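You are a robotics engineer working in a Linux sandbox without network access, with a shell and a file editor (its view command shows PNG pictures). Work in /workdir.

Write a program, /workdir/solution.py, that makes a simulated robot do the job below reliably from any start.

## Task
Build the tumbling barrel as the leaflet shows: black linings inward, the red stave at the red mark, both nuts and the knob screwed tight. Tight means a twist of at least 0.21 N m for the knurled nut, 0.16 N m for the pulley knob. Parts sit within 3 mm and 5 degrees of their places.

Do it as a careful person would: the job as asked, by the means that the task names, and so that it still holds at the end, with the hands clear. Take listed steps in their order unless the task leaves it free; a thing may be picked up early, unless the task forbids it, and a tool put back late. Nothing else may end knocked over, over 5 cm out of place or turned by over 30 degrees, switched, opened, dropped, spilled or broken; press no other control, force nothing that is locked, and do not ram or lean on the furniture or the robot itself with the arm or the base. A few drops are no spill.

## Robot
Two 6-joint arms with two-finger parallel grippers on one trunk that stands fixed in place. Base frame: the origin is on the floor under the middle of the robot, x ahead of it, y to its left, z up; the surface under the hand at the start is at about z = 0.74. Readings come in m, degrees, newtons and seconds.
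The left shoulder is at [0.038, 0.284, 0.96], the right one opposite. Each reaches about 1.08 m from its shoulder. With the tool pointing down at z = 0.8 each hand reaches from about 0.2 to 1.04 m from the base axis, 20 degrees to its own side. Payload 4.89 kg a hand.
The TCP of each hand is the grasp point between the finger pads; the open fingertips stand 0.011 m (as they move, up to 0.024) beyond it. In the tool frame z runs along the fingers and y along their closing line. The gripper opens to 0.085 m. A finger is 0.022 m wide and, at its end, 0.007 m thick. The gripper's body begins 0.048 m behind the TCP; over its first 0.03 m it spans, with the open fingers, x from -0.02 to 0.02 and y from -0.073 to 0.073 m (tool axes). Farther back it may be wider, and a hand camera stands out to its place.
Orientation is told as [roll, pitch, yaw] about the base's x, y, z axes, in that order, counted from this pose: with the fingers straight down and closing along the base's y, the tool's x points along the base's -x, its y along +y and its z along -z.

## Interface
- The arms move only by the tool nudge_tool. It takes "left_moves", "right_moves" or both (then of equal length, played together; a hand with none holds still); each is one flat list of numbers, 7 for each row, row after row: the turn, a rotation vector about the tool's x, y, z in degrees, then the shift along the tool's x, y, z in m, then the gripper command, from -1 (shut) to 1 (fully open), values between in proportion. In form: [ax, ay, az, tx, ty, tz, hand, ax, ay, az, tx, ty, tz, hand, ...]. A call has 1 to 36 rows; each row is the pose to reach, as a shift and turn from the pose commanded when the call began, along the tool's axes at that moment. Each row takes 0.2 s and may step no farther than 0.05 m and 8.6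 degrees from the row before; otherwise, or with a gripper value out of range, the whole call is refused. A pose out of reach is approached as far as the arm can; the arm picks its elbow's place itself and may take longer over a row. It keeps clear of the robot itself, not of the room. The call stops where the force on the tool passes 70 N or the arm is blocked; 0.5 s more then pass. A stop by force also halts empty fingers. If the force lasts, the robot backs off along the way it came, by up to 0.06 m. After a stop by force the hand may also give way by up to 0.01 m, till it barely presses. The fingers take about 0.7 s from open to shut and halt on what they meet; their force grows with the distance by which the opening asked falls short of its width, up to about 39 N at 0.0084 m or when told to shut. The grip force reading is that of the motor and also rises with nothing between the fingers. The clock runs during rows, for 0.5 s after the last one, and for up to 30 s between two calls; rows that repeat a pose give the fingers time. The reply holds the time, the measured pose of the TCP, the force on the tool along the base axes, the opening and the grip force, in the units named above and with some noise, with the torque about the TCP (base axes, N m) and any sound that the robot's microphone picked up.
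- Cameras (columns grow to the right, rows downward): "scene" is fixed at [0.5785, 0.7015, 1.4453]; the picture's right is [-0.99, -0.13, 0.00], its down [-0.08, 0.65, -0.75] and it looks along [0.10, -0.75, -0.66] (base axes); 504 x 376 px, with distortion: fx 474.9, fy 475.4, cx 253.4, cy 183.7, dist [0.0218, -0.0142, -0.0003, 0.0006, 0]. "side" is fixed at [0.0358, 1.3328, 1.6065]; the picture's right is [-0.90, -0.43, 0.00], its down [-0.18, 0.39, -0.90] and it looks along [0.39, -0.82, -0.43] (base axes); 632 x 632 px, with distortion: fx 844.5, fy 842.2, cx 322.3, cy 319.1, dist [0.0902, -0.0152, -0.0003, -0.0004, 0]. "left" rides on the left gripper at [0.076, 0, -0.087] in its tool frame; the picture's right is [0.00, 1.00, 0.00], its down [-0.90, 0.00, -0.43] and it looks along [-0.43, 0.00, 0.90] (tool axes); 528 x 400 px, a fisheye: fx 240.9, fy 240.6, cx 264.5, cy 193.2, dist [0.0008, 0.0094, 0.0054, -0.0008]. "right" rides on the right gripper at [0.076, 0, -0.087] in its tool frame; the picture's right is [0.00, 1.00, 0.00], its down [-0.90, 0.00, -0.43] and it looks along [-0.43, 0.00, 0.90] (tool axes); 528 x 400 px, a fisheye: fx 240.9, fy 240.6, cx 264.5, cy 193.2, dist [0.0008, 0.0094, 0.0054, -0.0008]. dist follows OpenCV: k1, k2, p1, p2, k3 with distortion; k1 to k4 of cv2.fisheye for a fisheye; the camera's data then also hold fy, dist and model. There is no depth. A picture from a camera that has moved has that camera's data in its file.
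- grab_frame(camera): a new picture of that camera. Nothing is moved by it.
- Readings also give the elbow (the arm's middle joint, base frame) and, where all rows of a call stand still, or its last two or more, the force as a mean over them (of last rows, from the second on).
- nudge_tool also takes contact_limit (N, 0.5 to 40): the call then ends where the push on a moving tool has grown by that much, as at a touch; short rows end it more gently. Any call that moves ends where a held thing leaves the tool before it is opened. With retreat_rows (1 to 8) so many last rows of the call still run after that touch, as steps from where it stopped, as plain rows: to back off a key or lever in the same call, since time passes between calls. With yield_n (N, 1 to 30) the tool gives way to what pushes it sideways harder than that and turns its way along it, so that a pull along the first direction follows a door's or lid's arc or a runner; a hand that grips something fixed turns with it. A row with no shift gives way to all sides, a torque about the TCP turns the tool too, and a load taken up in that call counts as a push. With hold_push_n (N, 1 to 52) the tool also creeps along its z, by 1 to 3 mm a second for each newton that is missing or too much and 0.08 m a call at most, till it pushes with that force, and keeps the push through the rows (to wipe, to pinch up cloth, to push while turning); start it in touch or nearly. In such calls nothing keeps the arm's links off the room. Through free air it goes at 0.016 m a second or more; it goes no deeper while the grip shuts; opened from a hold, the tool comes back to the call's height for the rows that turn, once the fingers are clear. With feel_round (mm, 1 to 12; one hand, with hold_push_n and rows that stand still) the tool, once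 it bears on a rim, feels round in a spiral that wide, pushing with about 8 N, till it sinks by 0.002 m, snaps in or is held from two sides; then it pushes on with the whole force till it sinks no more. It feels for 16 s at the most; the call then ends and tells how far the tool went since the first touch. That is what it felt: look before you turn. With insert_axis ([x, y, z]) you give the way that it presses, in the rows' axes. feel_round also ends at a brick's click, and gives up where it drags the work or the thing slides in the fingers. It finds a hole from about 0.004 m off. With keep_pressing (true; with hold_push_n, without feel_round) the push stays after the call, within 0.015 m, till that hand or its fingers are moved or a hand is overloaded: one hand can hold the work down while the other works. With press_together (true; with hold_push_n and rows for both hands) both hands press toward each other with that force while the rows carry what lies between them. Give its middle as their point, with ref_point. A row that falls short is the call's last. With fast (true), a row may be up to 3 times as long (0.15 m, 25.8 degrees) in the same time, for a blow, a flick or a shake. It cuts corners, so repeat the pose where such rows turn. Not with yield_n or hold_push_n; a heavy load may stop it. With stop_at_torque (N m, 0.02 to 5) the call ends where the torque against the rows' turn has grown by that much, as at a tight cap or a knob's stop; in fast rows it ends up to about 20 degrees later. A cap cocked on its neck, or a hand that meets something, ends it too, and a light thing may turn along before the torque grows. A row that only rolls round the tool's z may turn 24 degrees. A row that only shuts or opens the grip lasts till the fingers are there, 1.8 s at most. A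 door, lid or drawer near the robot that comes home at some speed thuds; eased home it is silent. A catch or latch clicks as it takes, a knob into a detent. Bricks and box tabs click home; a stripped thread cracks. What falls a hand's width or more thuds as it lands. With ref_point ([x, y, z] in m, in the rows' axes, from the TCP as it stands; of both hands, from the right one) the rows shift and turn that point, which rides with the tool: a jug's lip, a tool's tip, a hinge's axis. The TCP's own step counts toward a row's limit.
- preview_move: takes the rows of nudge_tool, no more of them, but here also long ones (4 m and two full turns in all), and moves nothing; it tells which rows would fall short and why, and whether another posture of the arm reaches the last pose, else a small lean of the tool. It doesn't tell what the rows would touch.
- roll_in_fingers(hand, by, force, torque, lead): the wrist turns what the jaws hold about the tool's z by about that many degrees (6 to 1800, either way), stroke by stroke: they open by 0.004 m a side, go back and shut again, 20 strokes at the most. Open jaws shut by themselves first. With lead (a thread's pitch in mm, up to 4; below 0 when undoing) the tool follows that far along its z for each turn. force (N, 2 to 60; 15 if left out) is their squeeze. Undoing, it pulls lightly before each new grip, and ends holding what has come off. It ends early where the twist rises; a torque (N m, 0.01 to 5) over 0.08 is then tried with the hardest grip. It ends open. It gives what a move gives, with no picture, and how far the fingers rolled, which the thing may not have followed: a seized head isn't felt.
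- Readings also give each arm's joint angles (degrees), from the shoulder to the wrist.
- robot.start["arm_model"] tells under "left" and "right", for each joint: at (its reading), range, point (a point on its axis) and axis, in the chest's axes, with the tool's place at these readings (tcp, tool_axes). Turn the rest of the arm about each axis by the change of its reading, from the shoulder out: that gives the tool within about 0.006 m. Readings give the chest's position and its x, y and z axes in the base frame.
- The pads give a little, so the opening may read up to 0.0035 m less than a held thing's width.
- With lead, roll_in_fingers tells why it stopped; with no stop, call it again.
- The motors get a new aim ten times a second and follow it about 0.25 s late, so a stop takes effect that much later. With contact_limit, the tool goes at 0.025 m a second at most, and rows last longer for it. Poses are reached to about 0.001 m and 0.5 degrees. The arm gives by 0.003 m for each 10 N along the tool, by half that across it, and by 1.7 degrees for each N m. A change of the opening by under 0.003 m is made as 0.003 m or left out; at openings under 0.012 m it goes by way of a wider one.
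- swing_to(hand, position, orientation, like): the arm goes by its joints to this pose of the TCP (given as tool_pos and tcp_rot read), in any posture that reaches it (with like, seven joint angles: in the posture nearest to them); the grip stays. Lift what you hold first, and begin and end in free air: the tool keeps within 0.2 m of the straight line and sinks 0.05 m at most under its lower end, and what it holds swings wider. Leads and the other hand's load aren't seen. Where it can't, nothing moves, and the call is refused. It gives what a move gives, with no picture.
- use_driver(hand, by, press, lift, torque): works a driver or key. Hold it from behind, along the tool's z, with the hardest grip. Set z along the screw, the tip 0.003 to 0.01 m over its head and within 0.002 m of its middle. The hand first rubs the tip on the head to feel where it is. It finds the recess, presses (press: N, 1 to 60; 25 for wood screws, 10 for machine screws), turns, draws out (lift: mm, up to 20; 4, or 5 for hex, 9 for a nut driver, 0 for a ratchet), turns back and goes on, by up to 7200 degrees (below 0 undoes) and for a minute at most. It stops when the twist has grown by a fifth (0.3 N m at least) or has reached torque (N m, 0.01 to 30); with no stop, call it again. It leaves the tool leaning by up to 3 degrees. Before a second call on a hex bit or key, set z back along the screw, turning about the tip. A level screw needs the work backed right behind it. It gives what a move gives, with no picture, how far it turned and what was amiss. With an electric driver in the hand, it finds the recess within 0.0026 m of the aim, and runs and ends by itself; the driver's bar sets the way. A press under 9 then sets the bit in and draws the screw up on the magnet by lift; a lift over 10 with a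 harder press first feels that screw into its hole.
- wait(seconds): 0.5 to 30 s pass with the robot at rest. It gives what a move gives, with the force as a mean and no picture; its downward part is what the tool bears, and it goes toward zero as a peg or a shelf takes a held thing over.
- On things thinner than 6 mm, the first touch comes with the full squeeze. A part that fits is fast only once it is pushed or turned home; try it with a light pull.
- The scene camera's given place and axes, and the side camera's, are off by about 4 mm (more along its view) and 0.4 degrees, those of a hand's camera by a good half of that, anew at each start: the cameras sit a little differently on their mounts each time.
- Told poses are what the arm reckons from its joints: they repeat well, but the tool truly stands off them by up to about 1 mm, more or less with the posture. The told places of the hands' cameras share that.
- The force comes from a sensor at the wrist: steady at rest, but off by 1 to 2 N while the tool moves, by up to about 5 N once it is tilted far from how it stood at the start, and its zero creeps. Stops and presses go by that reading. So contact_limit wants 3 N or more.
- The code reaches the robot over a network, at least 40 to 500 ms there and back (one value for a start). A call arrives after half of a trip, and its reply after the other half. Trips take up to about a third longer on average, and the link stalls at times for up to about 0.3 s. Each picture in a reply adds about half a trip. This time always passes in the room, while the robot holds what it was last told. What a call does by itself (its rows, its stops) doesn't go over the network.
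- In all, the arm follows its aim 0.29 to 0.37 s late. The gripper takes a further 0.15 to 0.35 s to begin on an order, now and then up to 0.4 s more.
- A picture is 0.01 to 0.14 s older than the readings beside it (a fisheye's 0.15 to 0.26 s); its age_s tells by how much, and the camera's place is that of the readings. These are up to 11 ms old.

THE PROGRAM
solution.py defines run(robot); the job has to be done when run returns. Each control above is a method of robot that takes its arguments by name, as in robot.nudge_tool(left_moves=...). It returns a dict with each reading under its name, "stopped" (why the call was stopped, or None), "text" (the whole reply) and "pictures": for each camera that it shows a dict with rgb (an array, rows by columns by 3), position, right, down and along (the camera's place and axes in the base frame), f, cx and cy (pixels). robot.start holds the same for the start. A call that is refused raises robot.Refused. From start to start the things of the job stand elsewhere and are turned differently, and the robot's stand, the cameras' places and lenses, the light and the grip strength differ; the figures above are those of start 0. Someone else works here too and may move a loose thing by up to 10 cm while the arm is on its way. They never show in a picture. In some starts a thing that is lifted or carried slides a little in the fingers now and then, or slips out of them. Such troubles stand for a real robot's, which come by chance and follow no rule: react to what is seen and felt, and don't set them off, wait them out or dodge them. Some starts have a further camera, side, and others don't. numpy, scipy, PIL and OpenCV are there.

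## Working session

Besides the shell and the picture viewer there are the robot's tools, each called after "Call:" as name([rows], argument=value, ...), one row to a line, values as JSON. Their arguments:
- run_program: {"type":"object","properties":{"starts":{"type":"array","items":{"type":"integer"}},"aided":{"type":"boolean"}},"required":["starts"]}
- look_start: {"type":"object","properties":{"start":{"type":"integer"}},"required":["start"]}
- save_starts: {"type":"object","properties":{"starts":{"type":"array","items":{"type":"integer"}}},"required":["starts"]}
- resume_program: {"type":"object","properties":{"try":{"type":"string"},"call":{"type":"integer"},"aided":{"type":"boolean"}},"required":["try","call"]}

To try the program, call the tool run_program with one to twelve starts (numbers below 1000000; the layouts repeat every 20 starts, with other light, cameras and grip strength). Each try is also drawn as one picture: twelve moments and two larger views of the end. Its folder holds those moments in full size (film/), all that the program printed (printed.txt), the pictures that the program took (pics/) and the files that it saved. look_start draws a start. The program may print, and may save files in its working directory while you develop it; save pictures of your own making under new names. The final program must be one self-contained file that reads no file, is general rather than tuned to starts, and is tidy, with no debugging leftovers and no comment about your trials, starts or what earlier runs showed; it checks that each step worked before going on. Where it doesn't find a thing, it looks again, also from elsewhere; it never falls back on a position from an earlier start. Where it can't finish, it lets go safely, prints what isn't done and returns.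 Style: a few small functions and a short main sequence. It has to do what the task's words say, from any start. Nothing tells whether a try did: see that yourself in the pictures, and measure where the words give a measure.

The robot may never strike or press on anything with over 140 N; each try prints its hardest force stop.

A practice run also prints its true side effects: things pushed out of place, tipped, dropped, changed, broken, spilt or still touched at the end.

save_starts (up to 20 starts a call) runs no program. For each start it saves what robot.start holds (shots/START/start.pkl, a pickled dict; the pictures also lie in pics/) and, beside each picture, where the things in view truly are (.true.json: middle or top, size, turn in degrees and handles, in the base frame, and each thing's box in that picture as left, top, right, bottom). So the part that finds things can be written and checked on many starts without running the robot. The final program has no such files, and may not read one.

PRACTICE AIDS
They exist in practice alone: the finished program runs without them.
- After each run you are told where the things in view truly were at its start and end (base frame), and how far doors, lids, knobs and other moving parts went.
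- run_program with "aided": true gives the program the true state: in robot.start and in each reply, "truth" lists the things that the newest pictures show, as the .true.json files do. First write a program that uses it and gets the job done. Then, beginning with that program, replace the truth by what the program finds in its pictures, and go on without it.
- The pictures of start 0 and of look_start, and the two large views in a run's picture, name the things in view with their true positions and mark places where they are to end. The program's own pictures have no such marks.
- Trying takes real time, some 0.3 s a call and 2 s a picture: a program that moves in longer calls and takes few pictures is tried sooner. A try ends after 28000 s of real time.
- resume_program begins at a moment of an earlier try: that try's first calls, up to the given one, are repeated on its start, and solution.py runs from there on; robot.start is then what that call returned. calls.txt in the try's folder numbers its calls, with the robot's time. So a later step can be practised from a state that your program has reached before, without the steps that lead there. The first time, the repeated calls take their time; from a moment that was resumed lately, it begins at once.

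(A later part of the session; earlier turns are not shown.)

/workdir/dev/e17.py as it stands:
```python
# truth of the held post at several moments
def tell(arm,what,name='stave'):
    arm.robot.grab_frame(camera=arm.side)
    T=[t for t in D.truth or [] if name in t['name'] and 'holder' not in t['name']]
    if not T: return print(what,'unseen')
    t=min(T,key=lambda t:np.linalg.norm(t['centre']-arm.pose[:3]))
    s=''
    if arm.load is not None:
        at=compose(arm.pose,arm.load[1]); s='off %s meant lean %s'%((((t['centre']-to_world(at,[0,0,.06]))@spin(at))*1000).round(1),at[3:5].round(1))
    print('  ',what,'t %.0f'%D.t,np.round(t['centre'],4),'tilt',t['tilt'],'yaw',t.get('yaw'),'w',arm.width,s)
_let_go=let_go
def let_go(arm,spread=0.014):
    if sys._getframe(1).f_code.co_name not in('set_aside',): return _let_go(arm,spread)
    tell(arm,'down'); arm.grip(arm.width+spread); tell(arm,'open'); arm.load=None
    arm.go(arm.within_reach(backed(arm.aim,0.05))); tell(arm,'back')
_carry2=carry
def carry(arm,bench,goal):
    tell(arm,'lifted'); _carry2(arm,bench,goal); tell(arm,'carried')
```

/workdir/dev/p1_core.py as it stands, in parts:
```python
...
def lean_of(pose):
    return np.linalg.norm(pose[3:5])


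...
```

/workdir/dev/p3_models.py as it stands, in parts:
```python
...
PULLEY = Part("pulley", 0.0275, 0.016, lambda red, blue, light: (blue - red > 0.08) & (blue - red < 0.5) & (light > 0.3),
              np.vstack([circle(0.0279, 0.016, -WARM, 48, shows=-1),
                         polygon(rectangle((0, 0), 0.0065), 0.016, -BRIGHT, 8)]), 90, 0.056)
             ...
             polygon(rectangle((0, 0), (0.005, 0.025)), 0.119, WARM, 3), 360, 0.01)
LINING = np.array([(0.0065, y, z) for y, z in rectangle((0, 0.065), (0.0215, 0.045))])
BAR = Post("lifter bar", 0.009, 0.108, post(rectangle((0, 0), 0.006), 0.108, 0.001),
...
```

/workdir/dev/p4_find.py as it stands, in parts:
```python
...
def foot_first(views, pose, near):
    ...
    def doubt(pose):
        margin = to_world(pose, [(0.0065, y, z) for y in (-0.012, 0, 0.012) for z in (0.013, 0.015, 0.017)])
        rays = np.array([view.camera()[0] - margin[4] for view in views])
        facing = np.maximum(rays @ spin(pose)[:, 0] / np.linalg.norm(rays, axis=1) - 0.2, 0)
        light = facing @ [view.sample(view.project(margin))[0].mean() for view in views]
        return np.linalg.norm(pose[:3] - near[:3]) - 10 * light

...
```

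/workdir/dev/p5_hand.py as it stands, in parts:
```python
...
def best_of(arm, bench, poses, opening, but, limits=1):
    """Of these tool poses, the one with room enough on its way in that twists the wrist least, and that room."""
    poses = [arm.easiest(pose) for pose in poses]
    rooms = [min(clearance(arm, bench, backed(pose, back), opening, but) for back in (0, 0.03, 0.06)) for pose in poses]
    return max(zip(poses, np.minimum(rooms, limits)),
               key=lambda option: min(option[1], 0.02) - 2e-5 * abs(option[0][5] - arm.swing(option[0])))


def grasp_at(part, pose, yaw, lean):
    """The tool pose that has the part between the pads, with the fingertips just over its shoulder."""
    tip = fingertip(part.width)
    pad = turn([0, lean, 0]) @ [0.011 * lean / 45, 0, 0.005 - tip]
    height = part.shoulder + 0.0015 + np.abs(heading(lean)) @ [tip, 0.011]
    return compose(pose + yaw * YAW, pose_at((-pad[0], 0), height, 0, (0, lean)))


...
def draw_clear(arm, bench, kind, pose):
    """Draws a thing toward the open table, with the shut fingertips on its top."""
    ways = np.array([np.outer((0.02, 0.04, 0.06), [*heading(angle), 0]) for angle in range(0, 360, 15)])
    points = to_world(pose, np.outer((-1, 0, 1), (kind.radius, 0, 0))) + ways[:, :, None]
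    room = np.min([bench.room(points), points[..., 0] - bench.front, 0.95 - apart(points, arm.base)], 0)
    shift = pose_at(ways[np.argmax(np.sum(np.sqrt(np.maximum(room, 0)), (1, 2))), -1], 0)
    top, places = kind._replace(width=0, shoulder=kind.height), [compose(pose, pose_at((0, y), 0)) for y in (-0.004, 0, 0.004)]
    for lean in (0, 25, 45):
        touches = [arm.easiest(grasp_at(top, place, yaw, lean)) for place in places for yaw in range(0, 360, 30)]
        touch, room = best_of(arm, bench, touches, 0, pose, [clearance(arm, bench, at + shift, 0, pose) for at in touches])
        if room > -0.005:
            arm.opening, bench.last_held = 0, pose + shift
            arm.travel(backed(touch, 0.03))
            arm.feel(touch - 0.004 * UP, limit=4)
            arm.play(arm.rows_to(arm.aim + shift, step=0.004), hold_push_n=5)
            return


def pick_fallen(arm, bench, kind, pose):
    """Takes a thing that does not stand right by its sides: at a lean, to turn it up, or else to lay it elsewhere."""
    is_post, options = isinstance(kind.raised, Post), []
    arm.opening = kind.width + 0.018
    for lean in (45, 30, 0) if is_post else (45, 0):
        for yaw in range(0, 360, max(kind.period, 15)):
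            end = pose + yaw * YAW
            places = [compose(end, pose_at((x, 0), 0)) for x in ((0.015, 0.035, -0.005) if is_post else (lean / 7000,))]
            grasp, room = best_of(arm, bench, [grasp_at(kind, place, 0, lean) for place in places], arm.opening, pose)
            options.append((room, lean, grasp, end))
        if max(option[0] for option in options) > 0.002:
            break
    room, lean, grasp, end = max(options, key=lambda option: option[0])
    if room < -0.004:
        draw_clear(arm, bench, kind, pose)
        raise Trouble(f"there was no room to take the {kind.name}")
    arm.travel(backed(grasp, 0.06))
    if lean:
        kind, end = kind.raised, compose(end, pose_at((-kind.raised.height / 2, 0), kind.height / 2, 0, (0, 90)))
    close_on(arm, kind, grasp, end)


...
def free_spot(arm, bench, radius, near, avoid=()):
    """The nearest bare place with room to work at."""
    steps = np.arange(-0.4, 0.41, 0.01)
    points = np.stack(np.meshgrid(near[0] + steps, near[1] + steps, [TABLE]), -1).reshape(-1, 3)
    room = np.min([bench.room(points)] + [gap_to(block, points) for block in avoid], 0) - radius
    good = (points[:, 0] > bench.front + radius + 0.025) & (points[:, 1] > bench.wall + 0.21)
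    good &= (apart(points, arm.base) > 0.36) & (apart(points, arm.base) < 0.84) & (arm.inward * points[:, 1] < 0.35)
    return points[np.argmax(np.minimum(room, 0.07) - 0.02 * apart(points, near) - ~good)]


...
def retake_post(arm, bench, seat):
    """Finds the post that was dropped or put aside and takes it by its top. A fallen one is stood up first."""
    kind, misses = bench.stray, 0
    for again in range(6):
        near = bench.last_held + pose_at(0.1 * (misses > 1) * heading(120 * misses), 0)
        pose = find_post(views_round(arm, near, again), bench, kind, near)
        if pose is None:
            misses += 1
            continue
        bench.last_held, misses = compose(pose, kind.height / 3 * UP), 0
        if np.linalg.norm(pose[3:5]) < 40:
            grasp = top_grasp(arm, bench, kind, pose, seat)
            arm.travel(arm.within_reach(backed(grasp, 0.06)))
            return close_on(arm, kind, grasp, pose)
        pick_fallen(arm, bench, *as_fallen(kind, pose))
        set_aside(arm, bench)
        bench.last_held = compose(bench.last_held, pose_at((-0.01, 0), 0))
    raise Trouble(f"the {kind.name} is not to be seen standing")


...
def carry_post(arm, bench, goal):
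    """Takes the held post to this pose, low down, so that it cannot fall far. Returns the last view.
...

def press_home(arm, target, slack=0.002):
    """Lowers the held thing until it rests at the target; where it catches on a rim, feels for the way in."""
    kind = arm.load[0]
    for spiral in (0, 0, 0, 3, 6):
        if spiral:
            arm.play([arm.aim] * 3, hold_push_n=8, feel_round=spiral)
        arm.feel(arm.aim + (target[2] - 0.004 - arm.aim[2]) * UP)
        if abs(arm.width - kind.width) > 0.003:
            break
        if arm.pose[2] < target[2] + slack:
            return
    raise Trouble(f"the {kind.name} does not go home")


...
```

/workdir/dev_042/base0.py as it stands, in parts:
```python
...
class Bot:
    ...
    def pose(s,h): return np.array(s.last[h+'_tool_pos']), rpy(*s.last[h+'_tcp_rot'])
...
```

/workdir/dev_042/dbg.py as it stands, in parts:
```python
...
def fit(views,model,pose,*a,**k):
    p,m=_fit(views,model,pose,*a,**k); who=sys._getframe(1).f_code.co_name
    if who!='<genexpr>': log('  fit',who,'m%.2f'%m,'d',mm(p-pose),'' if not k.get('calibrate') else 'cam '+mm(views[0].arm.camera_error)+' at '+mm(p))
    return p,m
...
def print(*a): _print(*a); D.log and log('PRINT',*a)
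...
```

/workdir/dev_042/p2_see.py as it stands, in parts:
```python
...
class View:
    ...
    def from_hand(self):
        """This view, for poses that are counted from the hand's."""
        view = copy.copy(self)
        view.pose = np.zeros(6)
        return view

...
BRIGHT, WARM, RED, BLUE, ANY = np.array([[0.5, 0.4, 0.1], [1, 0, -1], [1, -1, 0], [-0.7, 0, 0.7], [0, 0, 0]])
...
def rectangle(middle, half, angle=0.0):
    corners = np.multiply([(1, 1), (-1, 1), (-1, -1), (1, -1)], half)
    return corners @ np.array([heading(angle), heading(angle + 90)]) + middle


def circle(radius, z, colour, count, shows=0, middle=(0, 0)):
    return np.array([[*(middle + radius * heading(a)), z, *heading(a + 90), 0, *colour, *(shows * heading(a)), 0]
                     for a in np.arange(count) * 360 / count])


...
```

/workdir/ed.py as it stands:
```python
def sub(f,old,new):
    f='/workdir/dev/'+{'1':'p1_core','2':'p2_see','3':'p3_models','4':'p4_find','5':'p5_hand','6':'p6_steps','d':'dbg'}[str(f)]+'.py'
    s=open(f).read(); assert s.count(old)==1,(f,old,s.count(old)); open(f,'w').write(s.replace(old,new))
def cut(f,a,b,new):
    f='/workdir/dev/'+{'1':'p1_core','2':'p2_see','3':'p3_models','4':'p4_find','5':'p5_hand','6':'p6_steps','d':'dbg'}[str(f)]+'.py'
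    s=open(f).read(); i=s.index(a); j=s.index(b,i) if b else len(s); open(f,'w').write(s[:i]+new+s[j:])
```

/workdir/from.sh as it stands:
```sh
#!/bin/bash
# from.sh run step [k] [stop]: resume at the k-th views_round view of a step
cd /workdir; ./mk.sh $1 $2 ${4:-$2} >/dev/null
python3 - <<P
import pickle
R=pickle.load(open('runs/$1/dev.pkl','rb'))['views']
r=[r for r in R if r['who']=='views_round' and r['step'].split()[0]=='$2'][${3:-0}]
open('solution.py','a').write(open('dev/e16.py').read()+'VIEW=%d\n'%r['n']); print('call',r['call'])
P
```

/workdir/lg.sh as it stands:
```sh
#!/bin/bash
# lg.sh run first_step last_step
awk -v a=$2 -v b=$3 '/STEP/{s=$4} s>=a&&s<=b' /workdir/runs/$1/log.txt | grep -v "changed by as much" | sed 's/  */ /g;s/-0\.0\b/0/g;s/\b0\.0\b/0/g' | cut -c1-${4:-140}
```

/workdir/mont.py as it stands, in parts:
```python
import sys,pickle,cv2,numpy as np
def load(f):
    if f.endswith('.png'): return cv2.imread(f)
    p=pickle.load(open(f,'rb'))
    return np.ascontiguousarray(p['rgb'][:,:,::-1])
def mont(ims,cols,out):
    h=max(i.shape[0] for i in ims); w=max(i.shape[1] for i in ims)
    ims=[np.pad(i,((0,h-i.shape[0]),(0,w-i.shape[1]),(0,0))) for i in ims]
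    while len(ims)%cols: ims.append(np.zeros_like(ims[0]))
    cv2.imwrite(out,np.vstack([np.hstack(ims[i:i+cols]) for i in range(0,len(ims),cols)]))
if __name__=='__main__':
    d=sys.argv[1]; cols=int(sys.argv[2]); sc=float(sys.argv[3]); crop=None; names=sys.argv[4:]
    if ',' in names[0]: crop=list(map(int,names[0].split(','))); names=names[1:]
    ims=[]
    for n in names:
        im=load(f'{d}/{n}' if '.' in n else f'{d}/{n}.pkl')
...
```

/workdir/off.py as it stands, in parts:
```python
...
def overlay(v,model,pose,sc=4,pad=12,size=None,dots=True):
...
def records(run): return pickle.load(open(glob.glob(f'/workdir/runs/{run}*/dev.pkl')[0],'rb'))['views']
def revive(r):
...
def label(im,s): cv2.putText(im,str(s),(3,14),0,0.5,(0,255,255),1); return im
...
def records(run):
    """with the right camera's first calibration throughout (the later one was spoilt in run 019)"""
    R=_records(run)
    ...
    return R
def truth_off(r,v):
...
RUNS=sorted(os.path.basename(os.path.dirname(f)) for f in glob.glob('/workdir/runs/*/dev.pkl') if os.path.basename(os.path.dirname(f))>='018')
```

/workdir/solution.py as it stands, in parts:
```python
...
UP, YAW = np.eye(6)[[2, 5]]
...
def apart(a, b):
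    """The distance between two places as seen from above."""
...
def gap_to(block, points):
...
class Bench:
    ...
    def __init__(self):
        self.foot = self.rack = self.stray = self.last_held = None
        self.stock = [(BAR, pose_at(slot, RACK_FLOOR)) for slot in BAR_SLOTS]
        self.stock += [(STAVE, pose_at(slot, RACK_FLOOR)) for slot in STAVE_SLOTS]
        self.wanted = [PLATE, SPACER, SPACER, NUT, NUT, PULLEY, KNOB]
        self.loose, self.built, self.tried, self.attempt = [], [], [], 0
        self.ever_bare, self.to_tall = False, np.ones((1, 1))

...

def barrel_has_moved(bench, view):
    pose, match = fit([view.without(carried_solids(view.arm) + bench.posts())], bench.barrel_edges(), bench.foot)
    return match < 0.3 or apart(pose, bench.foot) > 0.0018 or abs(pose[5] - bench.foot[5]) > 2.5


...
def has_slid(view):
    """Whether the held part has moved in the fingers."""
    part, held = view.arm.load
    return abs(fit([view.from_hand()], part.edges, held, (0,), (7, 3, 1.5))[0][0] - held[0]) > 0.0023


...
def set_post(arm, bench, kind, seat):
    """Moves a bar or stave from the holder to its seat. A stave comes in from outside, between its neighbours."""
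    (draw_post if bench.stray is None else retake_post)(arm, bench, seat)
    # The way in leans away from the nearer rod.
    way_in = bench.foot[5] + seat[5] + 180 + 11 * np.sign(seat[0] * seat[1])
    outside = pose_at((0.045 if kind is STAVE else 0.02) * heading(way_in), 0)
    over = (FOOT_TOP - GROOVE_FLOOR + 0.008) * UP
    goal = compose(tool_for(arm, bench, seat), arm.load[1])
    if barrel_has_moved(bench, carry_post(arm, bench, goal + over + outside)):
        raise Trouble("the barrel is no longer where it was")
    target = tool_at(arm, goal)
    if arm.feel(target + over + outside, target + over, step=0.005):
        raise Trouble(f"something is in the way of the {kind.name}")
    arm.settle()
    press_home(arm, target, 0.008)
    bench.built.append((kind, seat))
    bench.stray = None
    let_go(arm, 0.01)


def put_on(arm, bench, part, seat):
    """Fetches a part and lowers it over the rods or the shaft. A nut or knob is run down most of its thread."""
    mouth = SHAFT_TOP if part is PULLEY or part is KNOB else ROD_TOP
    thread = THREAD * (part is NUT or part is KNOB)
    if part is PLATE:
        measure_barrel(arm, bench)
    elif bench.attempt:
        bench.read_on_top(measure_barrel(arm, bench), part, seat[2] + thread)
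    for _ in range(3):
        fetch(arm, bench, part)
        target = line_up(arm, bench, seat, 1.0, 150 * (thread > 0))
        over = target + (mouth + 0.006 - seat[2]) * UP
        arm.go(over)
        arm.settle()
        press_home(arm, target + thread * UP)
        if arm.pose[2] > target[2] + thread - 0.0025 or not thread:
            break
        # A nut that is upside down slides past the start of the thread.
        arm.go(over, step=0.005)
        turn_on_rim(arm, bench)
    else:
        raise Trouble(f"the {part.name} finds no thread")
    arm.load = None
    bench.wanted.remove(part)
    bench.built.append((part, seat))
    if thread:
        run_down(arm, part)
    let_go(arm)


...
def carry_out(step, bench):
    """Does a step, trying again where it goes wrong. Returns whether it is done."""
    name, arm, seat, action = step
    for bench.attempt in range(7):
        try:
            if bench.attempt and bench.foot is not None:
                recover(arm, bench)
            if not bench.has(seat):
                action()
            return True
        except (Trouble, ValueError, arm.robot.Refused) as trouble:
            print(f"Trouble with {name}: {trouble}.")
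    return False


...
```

```bash
cd /workdir && for s in 30 37; do echo == $s; ./lg.sh 042_start$s 24 24 | grep -v -E "look .* (overview|measure_barrel)"; done; echo == 35; ./lg.sh 042_start35 14 14 | grep -v -E "look .* (overview|measure_barrel)"
```

```text
== 30
562 1197 STEP 24 the pulley
562 1197 plan_grasp -> [862.3 -429.9 763.2|-5.1 -14.1 -20.0]
567 1209 look 74 pick_up [848.1 -424.8 820.7|-5.2 -14.0 -19.9] 
567 1209 search find_flat m0.88 d [3.1 2.0 0|0 0 56.4] at [865.6 -428.0 740.0|0 0 56.4]
567 1209 find_flat pulley 0.28 [865.6 -428.0 740.0|0 0 56.4]
569 1213 feel close_on [0 -0.1 0.2|0.2 -0.1 0] F [0.3 0.3 0.6] w 0.0788
570 1215 grip 0.0559 F [ 0.4 -0.1 0.5] 32.7
571 1217 free_spot -> [ 0.8654 -0.3879 0.74 ]
574 1225 feel set_aside [0.3 -0.3 6.2|0.3 0 0] F [0.6 0. 1.2] w 0.0559
576 1228 set_aside -> None
576 1228 plan_grasp -> [865.4 -387.9 761.0|0 0 -5.0]
579 1233 look 75 pick_up [865.5 -387.4 821.0|0 -0.2 -5.1] 
579 1233 search find_flat m0.92 d [0.9 0 0|0 0 -2.2] at [866.3 -387.9 740.0|0 0 72.8]
579 1233 find_flat pulley 0.32 [866.3 -387.9 740.0|0 0 72.8]
581 1237 feel close_on [0.3 0 -0.3|0 -0.2 -0.1] F [0.4 0.2 0.7] w 0.078
582 1239 grip 0.0559 F [0.1 0.3 0. ] 32.3
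589 1258 look 76 line_up [725.3 -15.8 999.7|-0.1 -0.1 16.3] 
589 1258 fit has_slid m0.31 d [2.8 0 0|0 0 0] 
589 1258 PRINT Trouble with the pulley: the pulley has slid in the fingers.
591 1262 free_spot -> [ 0.5849 -0.1563 0.74 ]
594 1273 feel set_aside [-0.1 0.2 6.2|0 0.2 0] F [0.5 0.1 0.8] w 0.0551
596 1276 set_aside -> None
610 1300 fit measure_barrel m0.73 d [-0.3 0.3 0|0 0 -0.1] 
630 1331 loose pulley[ 585. -158.] knob[ 735. -420.]
630 1331 recover -> None
645 1357 fit measure_barrel m0.72 d [-0.1 -0.3 0|0 0 -0.1] 
645 1357 search find_flat m0.53 d [-8.3 0.1 9.6|-2.2 26.0 5.0] at [715.8 -16.3 891.6|-2.2 26.0 280.8]
645 1357 find_flat pulley -0.07 [715.8 -16.3 891.6|-2.2 26.0 280.8]
645 1357 search find_flat m0.42 d [-2.5 -9.2 -13.0|-27.1 5.3 30.4] at [721.6 -25.5 893.0|-27.1 5.3 306.2]
645 1357 find_flat pulley -0.18 [721.6 -25.5 893.0|-27.1 5.3 306.2]
645 1357 plan_grasp -> [585.0 -157.5 761.0|0 0 10.0]
650 1373 look 87 pick_up [584.7 -157.2 820.5|-0.2 -0.2 10.1] 
650 1373 search find_flat m0.90 d [-0.5 1.3 0|0 0 -6.2] at [584.5 -156.2 740.0|0 0 -6.2]
650 1373 find_flat pulley 0.30 [584.5 -156.2 740.0|0 0 -6.2]
652 1377 feel close_on [0.3 -0.2 -0.1|-0.2 -0.2 0.1] F [ 0. -0.1 0. ] w 0.0785
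653 1379 grip 0.0556 F [0.1 0.3 0. ] 33.0
659 1390 look 88 line_up [724.3 -16.7 999.5|0.2 -0.3 21.2] 
659 1390 fit has_slid m0.14 d [3.4 0 0|0 0 0] 
659 1390 PRINT Trouble with the pulley: the pulley has slid in the fingers.
661 1394 free_spot -> [ 0.5844 -0.1563 0.74 ]
666 1407 feel set_aside [0 0.1 5.9|-0.1 0 0.2] F [0.1 0.5 0.5] w 0.0556
668 1410 set_aside -> None
682 1434 fit measure_barrel m0.73 d [0.3 0.1 0|0 0 -0.1] 
700 1463 loose knob[ 735. -420.] pulley[ 585. -158.]
700 1463 recover -> None
713 1485 fit measure_barrel m0.73 d [-0.1 -0.1 0|0 0 0.2] 
713 1485 search find_flat m0.51 d [-8.1 0.3 10.9|-0.6 24.3 3.3] at [716.2 -16.1 892.9|-0.6 24.3 279.2]
713 1485 find_flat pulley -0.09 [716.2 -16.1 892.9|-0.6 24.3 279.2]
713 1485 search find_flat m0.33 d [6.8 2.2 -2.7|14.0 -35.8 89.2] at [731.2 -14.2 903.3|14.0 -35.8 365.1]
713 1485 find_flat pulley -0.27 [731.2 -14.2 903.3|14.0 -35.8 365.1]
713 1485 plan_grasp -> [585.0 -157.5 761.0|0 0 10.0]
718 1500 look 99 pick_up [585.5 -157.4 821.1|-0.2 0 10.3] 
718 1500 search find_flat m0.79 d [0 1.4 0|0 0 -2.9] at [585.0 -156.1 740.0|0 0 -2.9]
718 1500 find_flat pulley 0.19 [585.0 -156.1 740.0|0 0 -2.9]
720 1504 feel close_on [0.1 -0.4 0.5|-0.2 0.1 0.3] F [ 0.1 0.6 -0.2] w 0.0785
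721 1507 grip 0.0559 F [-0.4 -0.1 2.5] 32.9
725 1515 look 100 line_up [724.8 -16.5 999.8|0.1 0.1 17.4] 
725 1515 fit has_slid m0.22 d [2.3 0 0|0 0 0] 
725 1515 fit barrel_has_moved m0.76 d [-0.3 0.1 0|0 0 0] 
728 1522 feel press_home [0.3 0.2 16.2|0.1 0.3 0.1] F [-1.4 -0.1 -0.2] w 0.0559
729 1525 feel press_home [-0.5 -0.3 3.6|-0.1 -0.1 0] F [-1.2 0.4 0.5] w 0.0559
== 37
728 1357 STEP 24 the pulley
728 1357 plan_grasp -> [590.0 -484.8 763.2|-14.8 -2.6 -80.0]
734 1370 look 105 pick_up [587.6 -469.7 820.9|-14.7 -2.6 -80.0] 
734 1370 search find_flat m0.88 d [-1.4 0.6 0|0 0 14.8] at [588.6 -484.4 740.0|0 0 14.8]
734 1370 find_flat pulley 0.28 [588.6 -484.4 740.0|0 0 14.8]
736 1374 feel close_on [1.2 -0.1 0.2|0.1 0 0] F [0. 1. 0.6] w 0.0785
737 1376 grip 0.0559 F [0. 0.8 0.6] 42.6
738 1377 free_spot -> [ 0.5886 -0.3742 0.74 ]
741 1388 feel set_aside [0.9 -0.2 6.2|0.1 0.1 -0.2] F [0.8 0.7 1.4] w 0.0559
743 1390 set_aside -> None
743 1390 plan_grasp -> [588.6 -374.2 761.0|0 0 -10.1]
746 1395 look 106 pick_up [588.3 -373.7 820.5|-0.2 -0.2 -10.0] 
746 1395 search find_flat m0.76 d [0.8 -0.1 0|0 0 -0.6] at [589.4 -374.3 740.0|0 0 89.3]
746 1395 find_flat pulley 0.16 [589.4 -374.3 740.0|0 0 89.3]
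748 1399 feel close_on [0 0.3 0.1|-0.2 -0.2 0.1] F [0.6 0.5 0.7] w 0.0785
749 1401 grip 0.0559 F [0.6 0.6 0.6] 42.6
751 1404 STOP stopped in row 5 (right hand): the held thing left the tool; the commanded pose is now the measured one
751 1404 PRINT Trouble with the pulley: the pulley has slipped out of the fingers.
763 1424 fit measure_barrel m0.70 d [-0.6 0.1 0|0 0 0] 
775 1442 loose pulley[ 595. -360.] knob[ 778. -468.]
775 1442 recover -> None
786 1458 fit measure_barrel m0.75 d [-0.1 0.3 0|0 0 0] 
786 1458 search find_flat m0.48 d [-2.8 1.6 1.3|10.6 17.9 20.0] at [724.8 7.1 883.3|10.6 17.9 287.4]
786 1458 find_flat pulley -0.12 [724.8 7.1 883.3|10.6 17.9 287.4]
786 1458 search find_flat m0.36 d [3.5 7.9 4.7|49.4 -15.9 -0.2] at [731.1 13.4 910.7|49.4 -15.9 267.2]
786 1458 find_flat pulley -0.24 [731.1 13.4 910.7|49.4 -15.9 267.2]
786 1458 plan_grasp -> [595.0 -360.0 761.0|0 0 -10.0]
791 1472 look 117 pick_up [595.2 -359.8 821.1|0 0 -10.0] 
791 1472 search find_flat m0.72 d [0 -0.1 0|0 0 -0.2] at [595.0 -360.1 740.0|0 0 -0.2]
791 1472 find_flat pulley 0.12 [595.0 -360.1 740.0|0 0 -0.2]
793 1476 feel close_on [0.2 0.4 0.2|0 0 0] F [0.5 0.1 0.5] w 0.078
794 1478 grip 0.0559 F [0.6 0.3 0.3] 42.4
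798 1487 look 118 line_up [728.3 5.2 999.8|0.3 -0.1 -12.7] 
798 1487 fit has_slid m0.38 d [2.8 0 0|0 0 0] 
798 1487 PRINT Trouble with the pulley: the pulley has slid in the fingers.
800 1490 free_spot -> [ 0.5877 -0.1345 0.74 ]
803 1501 feel set_aside [0.4 0 5.7|0.1 -0.1 0] F [0.8 0.3 0.5] w 0.0559
805 1504 set_aside -> None
817 1522 fit measure_barrel m0.69 d [0.1 -0.1 0|0 0 -0.1] 
837 1548 loose knob[ 778. -470.] pulley[ 590. -133.]
837 1548 recover -> None
850 1566 fit measure_barrel m0.68 d [-0.2 0 0|0 0 0] 
850 1566 search find_flat m0.39 d [-4.2 -0.3 7.0|-1.9 13.1 16.8] at [723.3 5.2 889.0|-1.9 13.1 284.2]
850 1566 find_flat pulley -0.21 [723.3 5.2 889.0|-1.9 13.1 284.2]
850 1566 search find_flat m0.36 d [2.9 8.8 5.3|52.3 -8.5 -20.4] at [730.4 14.3 911.3|52.3 -8.5 247.0]
850 1566 find_flat pulley -0.24 [730.4 14.3 911.3|52.3 -8.5 247.0]
850 1566 plan_grasp -> [590.0 -132.5 761.0|0 0 20.0]
855 1579 look 129 pick_up [589.7 -132.4 821.5|-0.3 0 20.0] 
855 1579 search find_flat m0.89 d [-1.3 -2.0 0|0 0 27.2] at [588.7 -134.5 740.0|0 0 27.2]
855 1579 find_flat pulley 0.29 [588.7 -134.5 740.0|0 0 27.2]
857 1582 feel close_on [0.2 0.8 0.5|-0.3 0 0] F [0.7 0.4 0.5] w 0.0785
858 1584 grip 0.0559 F [0.2 0.3 3.3] 42.2
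862 1592 look 130 line_up [728.6 6.0 999.5|-0.1 0.2 -11.8] 
862 1592 fit has_slid m0.34 d [2.3 0 0|0 0 0] 
862 1592 PRINT Trouble with the pulley: the pulley has slid in the fingers.
864 1596 free_spot -> [ 0.828 -0.1646 0.74 ]
867 1606 feel set_aside [0.4 0.4 6.0|-0.3 0.1 0.1] F [0.6 0.7 0.9] w 0.0559
869 1609 set_aside -> None
881 1627 fit measure_barrel m0.67 d [0 0 0|0 0 0] 
899 1650 loose pulley[ 830. -165.] knob[ 778. -468.]
899 1650 recover -> None
908 1665 fit measure_barrel m0.74 d [0.1 0 0|0 0 0] 
908 1665 search find_flat m0.45 d [-3.0 1.1 1.3|5.1 18.6 30.7] at [724.7 6.6 883.3|5.1 18.6 298.1]
908 1665 find_flat pulley -0.15 [724.7 6.6 883.3|5.1 18.6 298.1]
908 1665 search find_flat m0.30 d [-4.8 -14.0 1.2|-29.2 14.4 72.1] at [722.9 -8.6 907.2|-29.2 14.4 339.5]
908 1665 find_flat pulley -0.30 [722.9 -8.6 907.2|-29.2 14.4 339.5]
908 1665 plan_grasp -> [830.0 -165.0 761.0|0 0 10.0]
913 1678 look 141 pick_up [829.6 -165.7 820.9|-0.2 0.1 9.8] 
913 1678 search find_flat m0.89 d [-1.6 0.6 0|0 0 107.1] at [828.4 -164.4 740.0|0 0 107.1]
913 1678 find_flat pulley 0.29 [828.4 -164.4 740.0|0 0 107.1]
915 1681 feel close_on [-0.5 -0.8 0.3|-0.3 0 -0.2] F [0.8 0.7 0.6] w 0.0785
916 1683 grip 0.0559 F [0.7 0.7 0.6] 42.2
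920 1691 look 142 line_up [727.3 6.0 999.6|-0.3 0 -8.1] 
920 1691 fit barrel_has_moved m0.65 d [-0.4 0.3 0|0 0 -0.2] 
925 1699 feel press_home [0.1 0.3 15.8|-0.3 -0.1 -0.2] F [-0.1 0.3 0. ] w 0.0559
926 1702 feel press_home [-0.2 0 3.7|0 0 0] F [1. 0.7 1.6] w 0.0559
== 35
416 913 STEP 14 the top plate
427 934 fit measure_barrel m0.75 d [-0.6 -0.4 0|0 0 0.2] 
427 934 plan_grasp -> [730.1 -251.7 787.6|0 0 -3.7]
430 942 look 82 pick_up [730.5 -251.7 847.7|0.2 -0.2 -3.5] 
430 942 search sight m0.74 d [-1.2 0.6 0|0 0 0.1] at [728.9 -251.1 740.0|0 0 86.5]
432 947 feel close_on [0.4 0 0|0.2 -0.2 0.2] F [ 0. -0.1 -0.8] w 0.0521
433 949 grip 0.0296 F [-0.9 0.3 0.6] 43.1
438 963 look 83 line_up [721.0 -5.8 1000.2|0.3 0.1 89.5] 
438 963 fit has_slid m0.36 d [0.4 0 0|0 0 0] 
441 973 feel press_home [1.1 0.3 7.0|0.1 0 -0.2] F [ 0. 0. -3.1] w 0.0296
442 974 feel press_home [-0.7 -0.2 6.8|0 0 0] F [ 0.4 -0.1 -2.9] w 0.0296
443 976 feel press_home [0.1 0 6.8|0 0 0] F [ 0. -0.2 -2.4] w 0.0296
444 982 STOP stopped in row 3 (right hand): it sank and bears again, or is held from two sides; the commanded pose is now t
445 983 feel press_home [0.3 0.2 6.9|-0.1 0 0] F [ 0. -0.3 -3.9] w 0.0296
447 1003 feel press_home [0 0 6.4|0 0 0] F [-3. 2.2 -1.9] w 0.0296
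447 1003 PRINT Trouble with the top plate: the top plate does not go home.
449 1006 free_spot -> [ 0.7403 -0.2587 0.74 ]
455 1026 feel set_aside [0.3 0.4 8.4|0 0.1 -0.1] F [-0.1 0.6 -2.9] w 0.0296
457 1029 set_aside -> None
471 1055 fit measure_barrel m0.76 d [-1.0 -1.1 0|0 0 0.4] 
487 1083 search find_large m0.90 d [-3.4 -2.1 2.6|0 0 88.2] at [741.6 -259.6 742.6|0 0 88.2]
487 1083 search find_large m0.29 d [-16.1 -3.2 6.3|0 0 168.6] at [941.4 -78.2 746.3|0 0 168.6]
487 1083 loose top plate[ 742. -260.] spacer[545. -65.] spacer[ 830. -395.] nut[ 648. -393.] nut[ 555. -240.] pulley[ 680. -470.] knob[ 905.
487 1083 recover -> None
498 1105 fit measure_barrel m0.65 d [0 0.4 0|0 0 0] 
498 1105 plan_grasp -> [741.6 -259.6 787.6|0 0 -1.8]
503 1116 look 94 pick_up [741.7 -259.7 846.9|0.1 0 -1.5] 
503 1116 search sight m0.76 d [-0.8 1.2 0|0 0 -0.2] at [740.8 -258.4 740.0|0 0 88.1]
505 1121 feel close_on [0.4 0.1 -0.6|0.1 0 0.3] F [-0.2 0.3 -1.1] w 0.0521
506 1123 grip 0.0296 F [-0.5 0.4 0.8] 42.1
511 1137 look 95 line_up [720.4 -7.0 1000.1|-0.1 -0.1 90.4] 
511 1137 fit has_slid m0.44 d [-0.4 0 0|0 0 0] 
514 1147 feel press_home [0.7 -0.3 3.9|0 0.3 0.1] F [-0.2 0.5 -3.4] w 0.0296
```

```bash
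cd /workdir && cat > /tmp/e.py <<'E'
from ed import *
sub(3,'(0.0065, y, z) for y, z in rectangle((0, 0.065), (0.0215, 0.045))','(0.005, y, z) for y, z in rectangle((0, 0.065), (0.0225, 0.045))')
sub(4,'(0.0065, y, z) for y in (-0.012','(0.005, y, z) for y in (-0.012')
E
python3 /tmp/e.py; cat > f56.py <<'E'
from off import *
ims=[]
for run in RUNS:
    if run[:3] not in ('030','042'): continue
    for r in records(run):
        if r['who']!='line_up': continue
        v,b=revive(r); part,held=v.arm.load
        if sys.argv[1] not in part.name: continue
        p,m=fit([v.from_hand()],part.edges,held,(0,),(7,3,1.5))
        ims.append(label(overlay(v.from_hand(),part.edges,held,size=250,pad=14),'%s %d %.1f m%.2f'%(run[9:],r['n'],1000*(p-held)[0],m)))
mont(ims,6,'v/a.png')
E
python3 f56.py pulley
```

```text
(no output)
```

View /workdir/v/a.png

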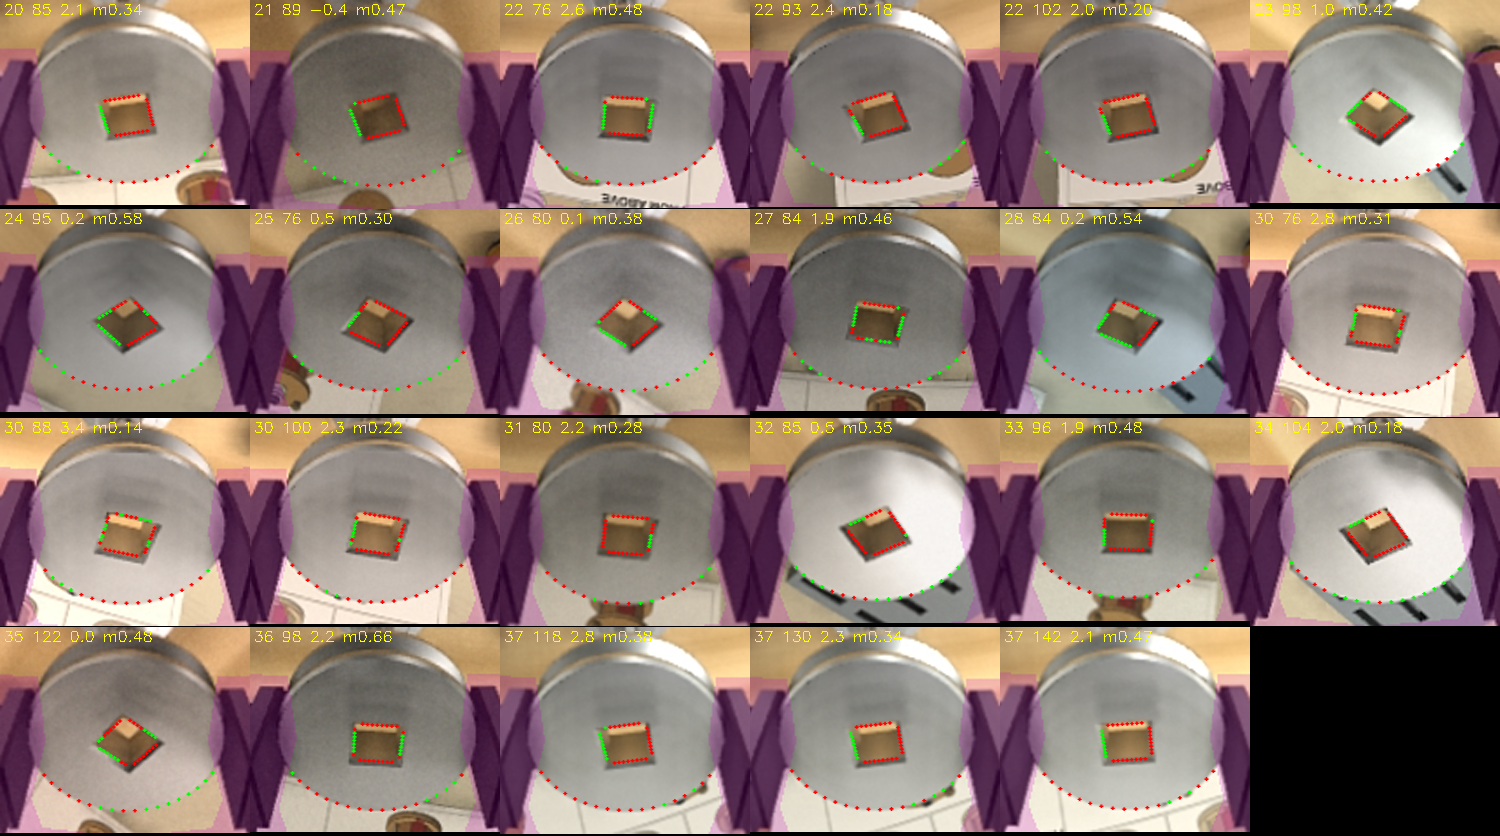

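```bash
cd /workdir && cat > f57.py <<'E'
from off import *
for run in RUNS:
    for r in records(run):
        if r['who']!='line_up' or r['load'] is None: continue
        v,b=revive(r); part,held=v.arm.load
        if not isinstance(part,Part): continue
        h=v.from_hand()
        p,m=fit([h],part.edges,held,(0,),(7,3,1.5))
        E=circle(0.0279, 0.016, ANY, 48, shows=-1) if part is PULLEY else part.edges
        p2,m2=fit([h],E,held,(0,),(7,3,1.5))
        if abs((p-held)[0])>0.0013 or abs((p2-held)[0])>0.0013: print(run,r['n'],part.name,'%.1f m%.2f'%(1000*(p-held)[0],m),'| %.1f m%.2f'%(1000*(p2-held)[0],m2),truth_off(r,v).round(1))
E
python3 f57.py
```

```text
018_start2 69 pulley 1.9 m0.25 | 0.2 m1.00 [ 0.  -0.5  0.7]
018_start2 74 pulley 1.8 m0.30 | 0.1 m0.94 [0.2 0.7 0.2]
018_start2 76 knob 2.1 m0.36 | 2.1 m0.36 [nan nan nan]
019_start4 47 spacer 1.6 m0.94 | 1.6 m0.94 [-0.1 -0.4  3.2]
019_start9 45 spacer -2.8 m0.99 | -2.8 m0.99 [-2.9 -0.3  0.6]
020_start3 53 spacer -1.9 m0.99 | -1.9 m0.99 [-3.1 -0.4  0.4]
022_start11 68 pulley 2.2 m0.54 | 0.5 m0.89 [ 0.4 -0.2  0.2]
022_start13 62 pulley 1.8 m0.43 | 0.2 m0.94 [-0.3  0.5  0.1]
022_start15 100 pulley -2.8 m0.18 | -5.9 m0.88 [ 0.3 -0.5 -5.4]
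022_start16 54 pulley 2.2 m0.46 | 0.2 m0.89 [ 0.9 -0.5 -0.6]
022_start17 60 pulley 2.1 m0.41 | 0.4 m0.94 [ 0.   0.3 -0.7]
022_start18 67 pulley 2.6 m0.22 | 0.8 m0.94 [ 0.4  0.5 -0.4]
022_start18 72 pulley 2.1 m0.22 | 0.3 m0.89 [0.1 0.3 0.4]
030_start20 85 pulley 2.1 m0.34 | 0.4 m0.89 [nan nan nan]
030_start22 76 pulley 2.6 m0.48 | 0.7 m0.89 [nan nan nan]
030_start22 93 pulley 2.4 m0.18 | 0.6 m0.94 [nan nan nan]
030_start22 102 pulley 2.0 m0.20 | 0.2 m0.88 [nan nan nan]
030_start23 127 knob -1.7 m0.33 | -1.7 m0.33 [nan nan nan]
032_start25 9 spacer 3.2 m0.42 | 3.2 m0.42 [-2.7  0.8  6.5]
032_start25 19 spacer 5.1 m0.32 | 5.1 m0.32 [-1.6 -0.2  7.7]
035_start25 14 pulley 1.6 m0.36 | -0.2 m0.94 [-0.7  0.3  0.1]
035_start25 37 pulley 1.9 m0.30 | 0.1 m1.00 [-0.4  0.3 -0.7]
042_start27 84 pulley 1.9 m0.46 | 0.2 m0.72 [nan nan nan]
042_start30 76 pulley 2.8 m0.31 | 0.5 m1.00 [nan nan nan]
042_start30 88 pulley 3.4 m0.14 | 1.0 m0.78 [nan nan nan]
042_start30 100 pulley 2.3 m0.22 | 0.5 m0.83 [nan nan nan]
042_start31 80 pulley 2.2 m0.28 | 0.5 m1.00 [nan nan nan]
042_start33 96 pulley 1.9 m0.48 | 0.1 m1.00 [nan nan nan]
042_start34 104 pulley 2.0 m0.18 | 0.4 m0.94 [nan nan nan]
042_start36 98 pulley 2.2 m0.66 | 0.5 m0.83 [nan nan nan]
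042_start37 95 nut -1.5 m0.46 | -1.5 m0.46 [nan nan nan]
042_start37 118 pulley 2.8 m0.38 | 1.1 m0.83 [nan nan nan]
042_start37 130 pulley 2.3 m0.34 | 0.6 m0.94 [nan nan nan]
042_start37 142 pulley 2.1 m0.47 | 0.3 m0.83 [nan nan nan]
```

```bash
cd /workdir && cat > /tmp/e.py <<'E'
from ed import *
sub(4,'''    return abs(fit([view.from_hand()], part.edges, held,''','''    edges = circle(0.0279, PULLEY.height, ANY, 48, shows=-1) if part is PULLEY else part.edges
    return abs(fit([view.from_hand()], edges, held,''')
sub(4,'def barrel_has_moved(bench, view):','def barrel_has_moved(bench, view, slack=0.0018):')
sub(4,'apart(pose, bench.foot) > 0.0018 or abs(pose[5] - bench.foot[5]) > 2.5','apart(pose, bench.foot) > slack or abs(pose[5] - bench.foot[5]) > 1400 * slack')
sub(6,'carry_post(arm, bench, goal + over + outside)):','carry_post(arm, bench, goal + over + outside), 0.0027):')
sub(5,'def press_home(arm, target, slack=0.002):','def press_home(arm, target, slack):')
sub(6,'press_home(arm, target + thread * UP)','press_home(arm, target + thread * UP, 0.003 if thread else 0.0045)')
sub(5,'''            grasp, room = best_of(arm, bench, [grasp_at(kind, place, 0, lean) for place in places], arm.opening, pose)
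''','''            grasps = [grasp_at(kind, place, side, lean) for place in places for side in ((0,) if lean else (0, 180))]
            grasp, room = best_of(arm, bench, grasps, arm.opening, pose)
''')
sub(5,'arm.opening, bench.last_held = 0, pose + shift','arm.opening, bench.last_held = 0, bench.last_held + shift')
sub(4,'''        self.foot = self.rack = self.stray = self.last_held = None
''','''        self.foot, self.rack, self.stray, self.last_held = None, None, None, np.zeros(6)
''')
sub(5,'for again in range(6):\n        near','for again in range(8):\n        near')
sub(5,'if np.linalg.norm(pose[3:5]) < 40:','if lean_of(pose) < 40:')
sub(6,'for bench.attempt in range(7):','for bench.attempt in range(10):')
sub(5,'''    room = np.min([bench.room(points)] + [gap_to(block, points) for block in avoid], 0) - radius
''','''    room = np.min([bench.room(points), points[:, 0] - bench.front, *[gap_to(block, points) for block in avoid]], 0) - radius
''')
E
python3 /tmp/e.py; grep -n "np.linalg.norm(.*3:5" dev/p*.py; sed -n '/^def pick_fallen/,/^def pick_up/p' dev/p5_hand.py;  ./from.sh 042_start29 11 5 12; cat dev/e17.py >> solution.py
```

```text
dev/p1_core.py:54:    return np.linalg.norm(pose[3:5])
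def pick_fallen(arm, bench, kind, pose):
    """Takes a thing that does not stand right by its sides: at a lean, to turn it up, or else to lay it elsewhere."""
    is_post, options = isinstance(kind.raised, Post), []
    arm.opening = kind.width + 0.018
    for lean in (45, 30, 0) if is_post else (45, 0):
        for yaw in range(0, 360, max(kind.period, 15)):
            end = pose + yaw * YAW
            places = [compose(end, pose_at((x, 0), 0)) for x in ((0.015, 0.035, -0.005) if is_post else (lean / 7000,))]
            grasps = [grasp_at(kind, place, side, lean) for place in places for side in ((0,) if lean else (0, 180))]
            grasp, room = best_of(arm, bench, grasps, arm.opening, pose)
            options.append((room, lean, grasp, end))
        if max(option[0] for option in options) > 0.002:
            break
    room, lean, grasp, end = max(options, key=lambda option: option[0])
    if room < -0.004:
        draw_clear(arm, bench, kind, pose)
        raise Trouble(f"there was no room to take the {kind.name}")
    arm.travel(backed(grasp, 0.06))
    if lean:
        kind, end = kind.raised, compose(end, pose_at((-kind.raised.height / 2, 0), kind.height / 2, 0, (0, 90)))
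    close_on(arm, kind, grasp, end)


def pick_up(arm, bench, part, pose):
call 366
```

Call:
resume_program(try="042_start29", call=366, aided=true)

```text
start 29: the program ran to its end; ended at 1205 s after 174 calls; force stops 0; side effects: none; picture: runs/045_start29/film.png
truly, at the start (base frame, m): barrel foot middle [0.715, -0.054, 0.824], turned -79.0 degrees; barrel stave middle [0.566, 0.2, 0.806], turned 101.0 degrees; barrel stave middle [0.615, 0.21, 0.806], turned 101.0 degrees; barrel stave middle [0.664, 0.219, 0.806], turned 101.0 degrees; barrel stave middle [0.713, 0.229, 0.806], turned 101.0 degrees; red hatch stave middle [0.581, 0.121, 0.806], turned 101.0 degrees; barrel stave middle [0.63, 0.131, 0.806], turned 101.0 degrees; barrel stave middle [0.679, 0.141, 0.806], turned 101.0 degrees; barrel stave middle [0.728, 0.15, 0.806], turned 101.0 degrees; lifter bar middle [0.588, 0.27, 0.8], turned -79.0 degrees; lifter bar middle [0.666, 0.286, 0.8], turned -79.0 degrees; barrel top plate middle [0.728, -0.308, 0.776], turned -171.0 degrees; nylon spacer middle [0.554, -0.309, 0.744], turned -122.0 degrees; nylon spacer middle [0.493, -0.443, 0.744], turned -144.0 degrees; belt pulley middle [0.836, -0.536, 0.748], turned 161.0 degrees; knurled nut middle [0.55, -0.367, 0.746], turned -73.0 degrees
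truly, at the end (base frame, m): barrel foot middle [0.696, -0.041, 0.824], turned -79.0 degrees; barrel stave middle [0.635, -0.029, 0.812], turned 79.0 degrees; barrel stave middle [0.708, 0.021, 0.812], turned -12.0 degrees; barrel stave middle [0.749, -0.006, 0.812], turned -56.0 degrees; barrel stave middle [0.662, 0.012, 0.812], turned 33.0 degrees; red hatch stave middle [0.644, -0.076, 0.812], turned 123.0 degrees; barrel stave middle [0.732, -0.093, 0.812], turned -146.0 degrees; barrel stave middle [0.683, -0.102, 0.812], turned 169.0 degrees; barrel stave middle [0.758, -0.053, 0.812], turned -102.0 degrees; lifter bar middle [0.691, -0.012, 0.806], turned -79.0 degrees; lifter bar middle [0.702, -0.071, 0.806], turned -79.0 degrees; barrel top plate middle [0.728, -0.308, 0.776], turned -171.0 degrees; nylon spacer middle [0.554, -0.309, 0.744], turned -122.0 degrees; nylon spacer middle [0.493, -0.443, 0.744], turned -144.0 degrees; belt pulley middle [0.836, -0.536, 0.748], turned 161.0 degrees; knurled nut middle [0.55, -0.367, 0.746], turned -73.0 degrees
  11 found stave [ 0.474 -0.124  0.745] err [-0.   0.5  0. ] tilt 90 yaw 102.0
   lifted t 858 [ 0.473 -0.124  0.759] tilt 76 yaw 102.0 w 0.0512 off [10.1  0.4  1. ] meant lean [ 19.3 -87.8]
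   carried t 866 [ 0.558 -0.203  0.828] tilt 24 yaw -135.0 w 0.0501 off [16.2 -0.4  2.8] meant lean [0.  0.2]
   down t 873 [ 0.558 -0.203  0.797] tilt 23 yaw -135.0 w 0.0501 off [15.9 -0.2  2.9] meant lean [0.  0.2]
   open t 876 [ 0.532 -0.176  0.745] tilt 90 yaw -135.0 w 0.064 off [-21.4   0.7 -49.3] meant lean [0.  0.2]
   back t 878 [ 0.532 -0.176  0.745] tilt 90 yaw -135.0 w 0.064 
  11 found stave [ 0.532 -0.176  0.745] err [-0.9  0.7  0. ] tilt 90 yaw -135.0
   lifted t 933 [ 0.532 -0.176  0.769] tilt 90 yaw -135.0 w 0.0549 off [ -1.1  -0.4 -55.1] meant lean [-0.1  0.1]
   carried t 937 [ 0.545 -0.179  0.77 ] tilt 90 yaw -120.0 w 0.0549 off [ -0.8   0.2 -54.4] meant lean [-0.2  0.1]
   down t 943 [ 0.545 -0.179  0.745] tilt 90 yaw -120.0 w 0.0549 off [ -0.6   0.1 -54.9] meant lean [-0.1  0.1]
   open t 945 [ 0.545 -0.179  0.745] tilt 90 yaw -120.0 w 0.0696 off [ -0.6   0.1 -54.9] meant lean [-0.1  0.1]
   back t 947 [ 0.545 -0.179  0.745] tilt 90 yaw -120.0 w 0.0696 
  11 found stave [ 0.545 -0.179  0.745] err [-0.2  0.5  0. ] tilt 90 yaw -120.0
   lifted t 1010 [ 0.546 -0.18   0.77 ] tilt 90 yaw -120.0 w 0.0553 off [-0.1  0.5 -1.8] meant lean [-45.3 -77.6]
   carried t 1032 [0.852 0.24  0.824] tilt 0 yaw 120.0 w 0.0553 off [-0.  -0.6 -1.7] meant lean [ 0.  -0.2]
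   down t 1038 [0.853 0.24  0.8  ] tilt 0 yaw 120.0 w 0.0553 off [ 0.3 -0.9 -1.3] meant lean [ 0.2 -0.3]
   open t 1040 [0.853 0.24  0.8  ] tilt 0 yaw 120.0 w 0.0699 off [ 0.4 -1.  -1.2] meant lean [ 0.1 -0.2]
   back t 1042 [0.853 0.24  0.8  ] tilt 0 yaw 120.0 w 0.0699 
  11 found stave [0.853 0.24  0.8  ] err [-0.7  1.1  0. ] tilt 0 yaw 120.0
dev stop
calls 540 t 1204.5 views 28
```

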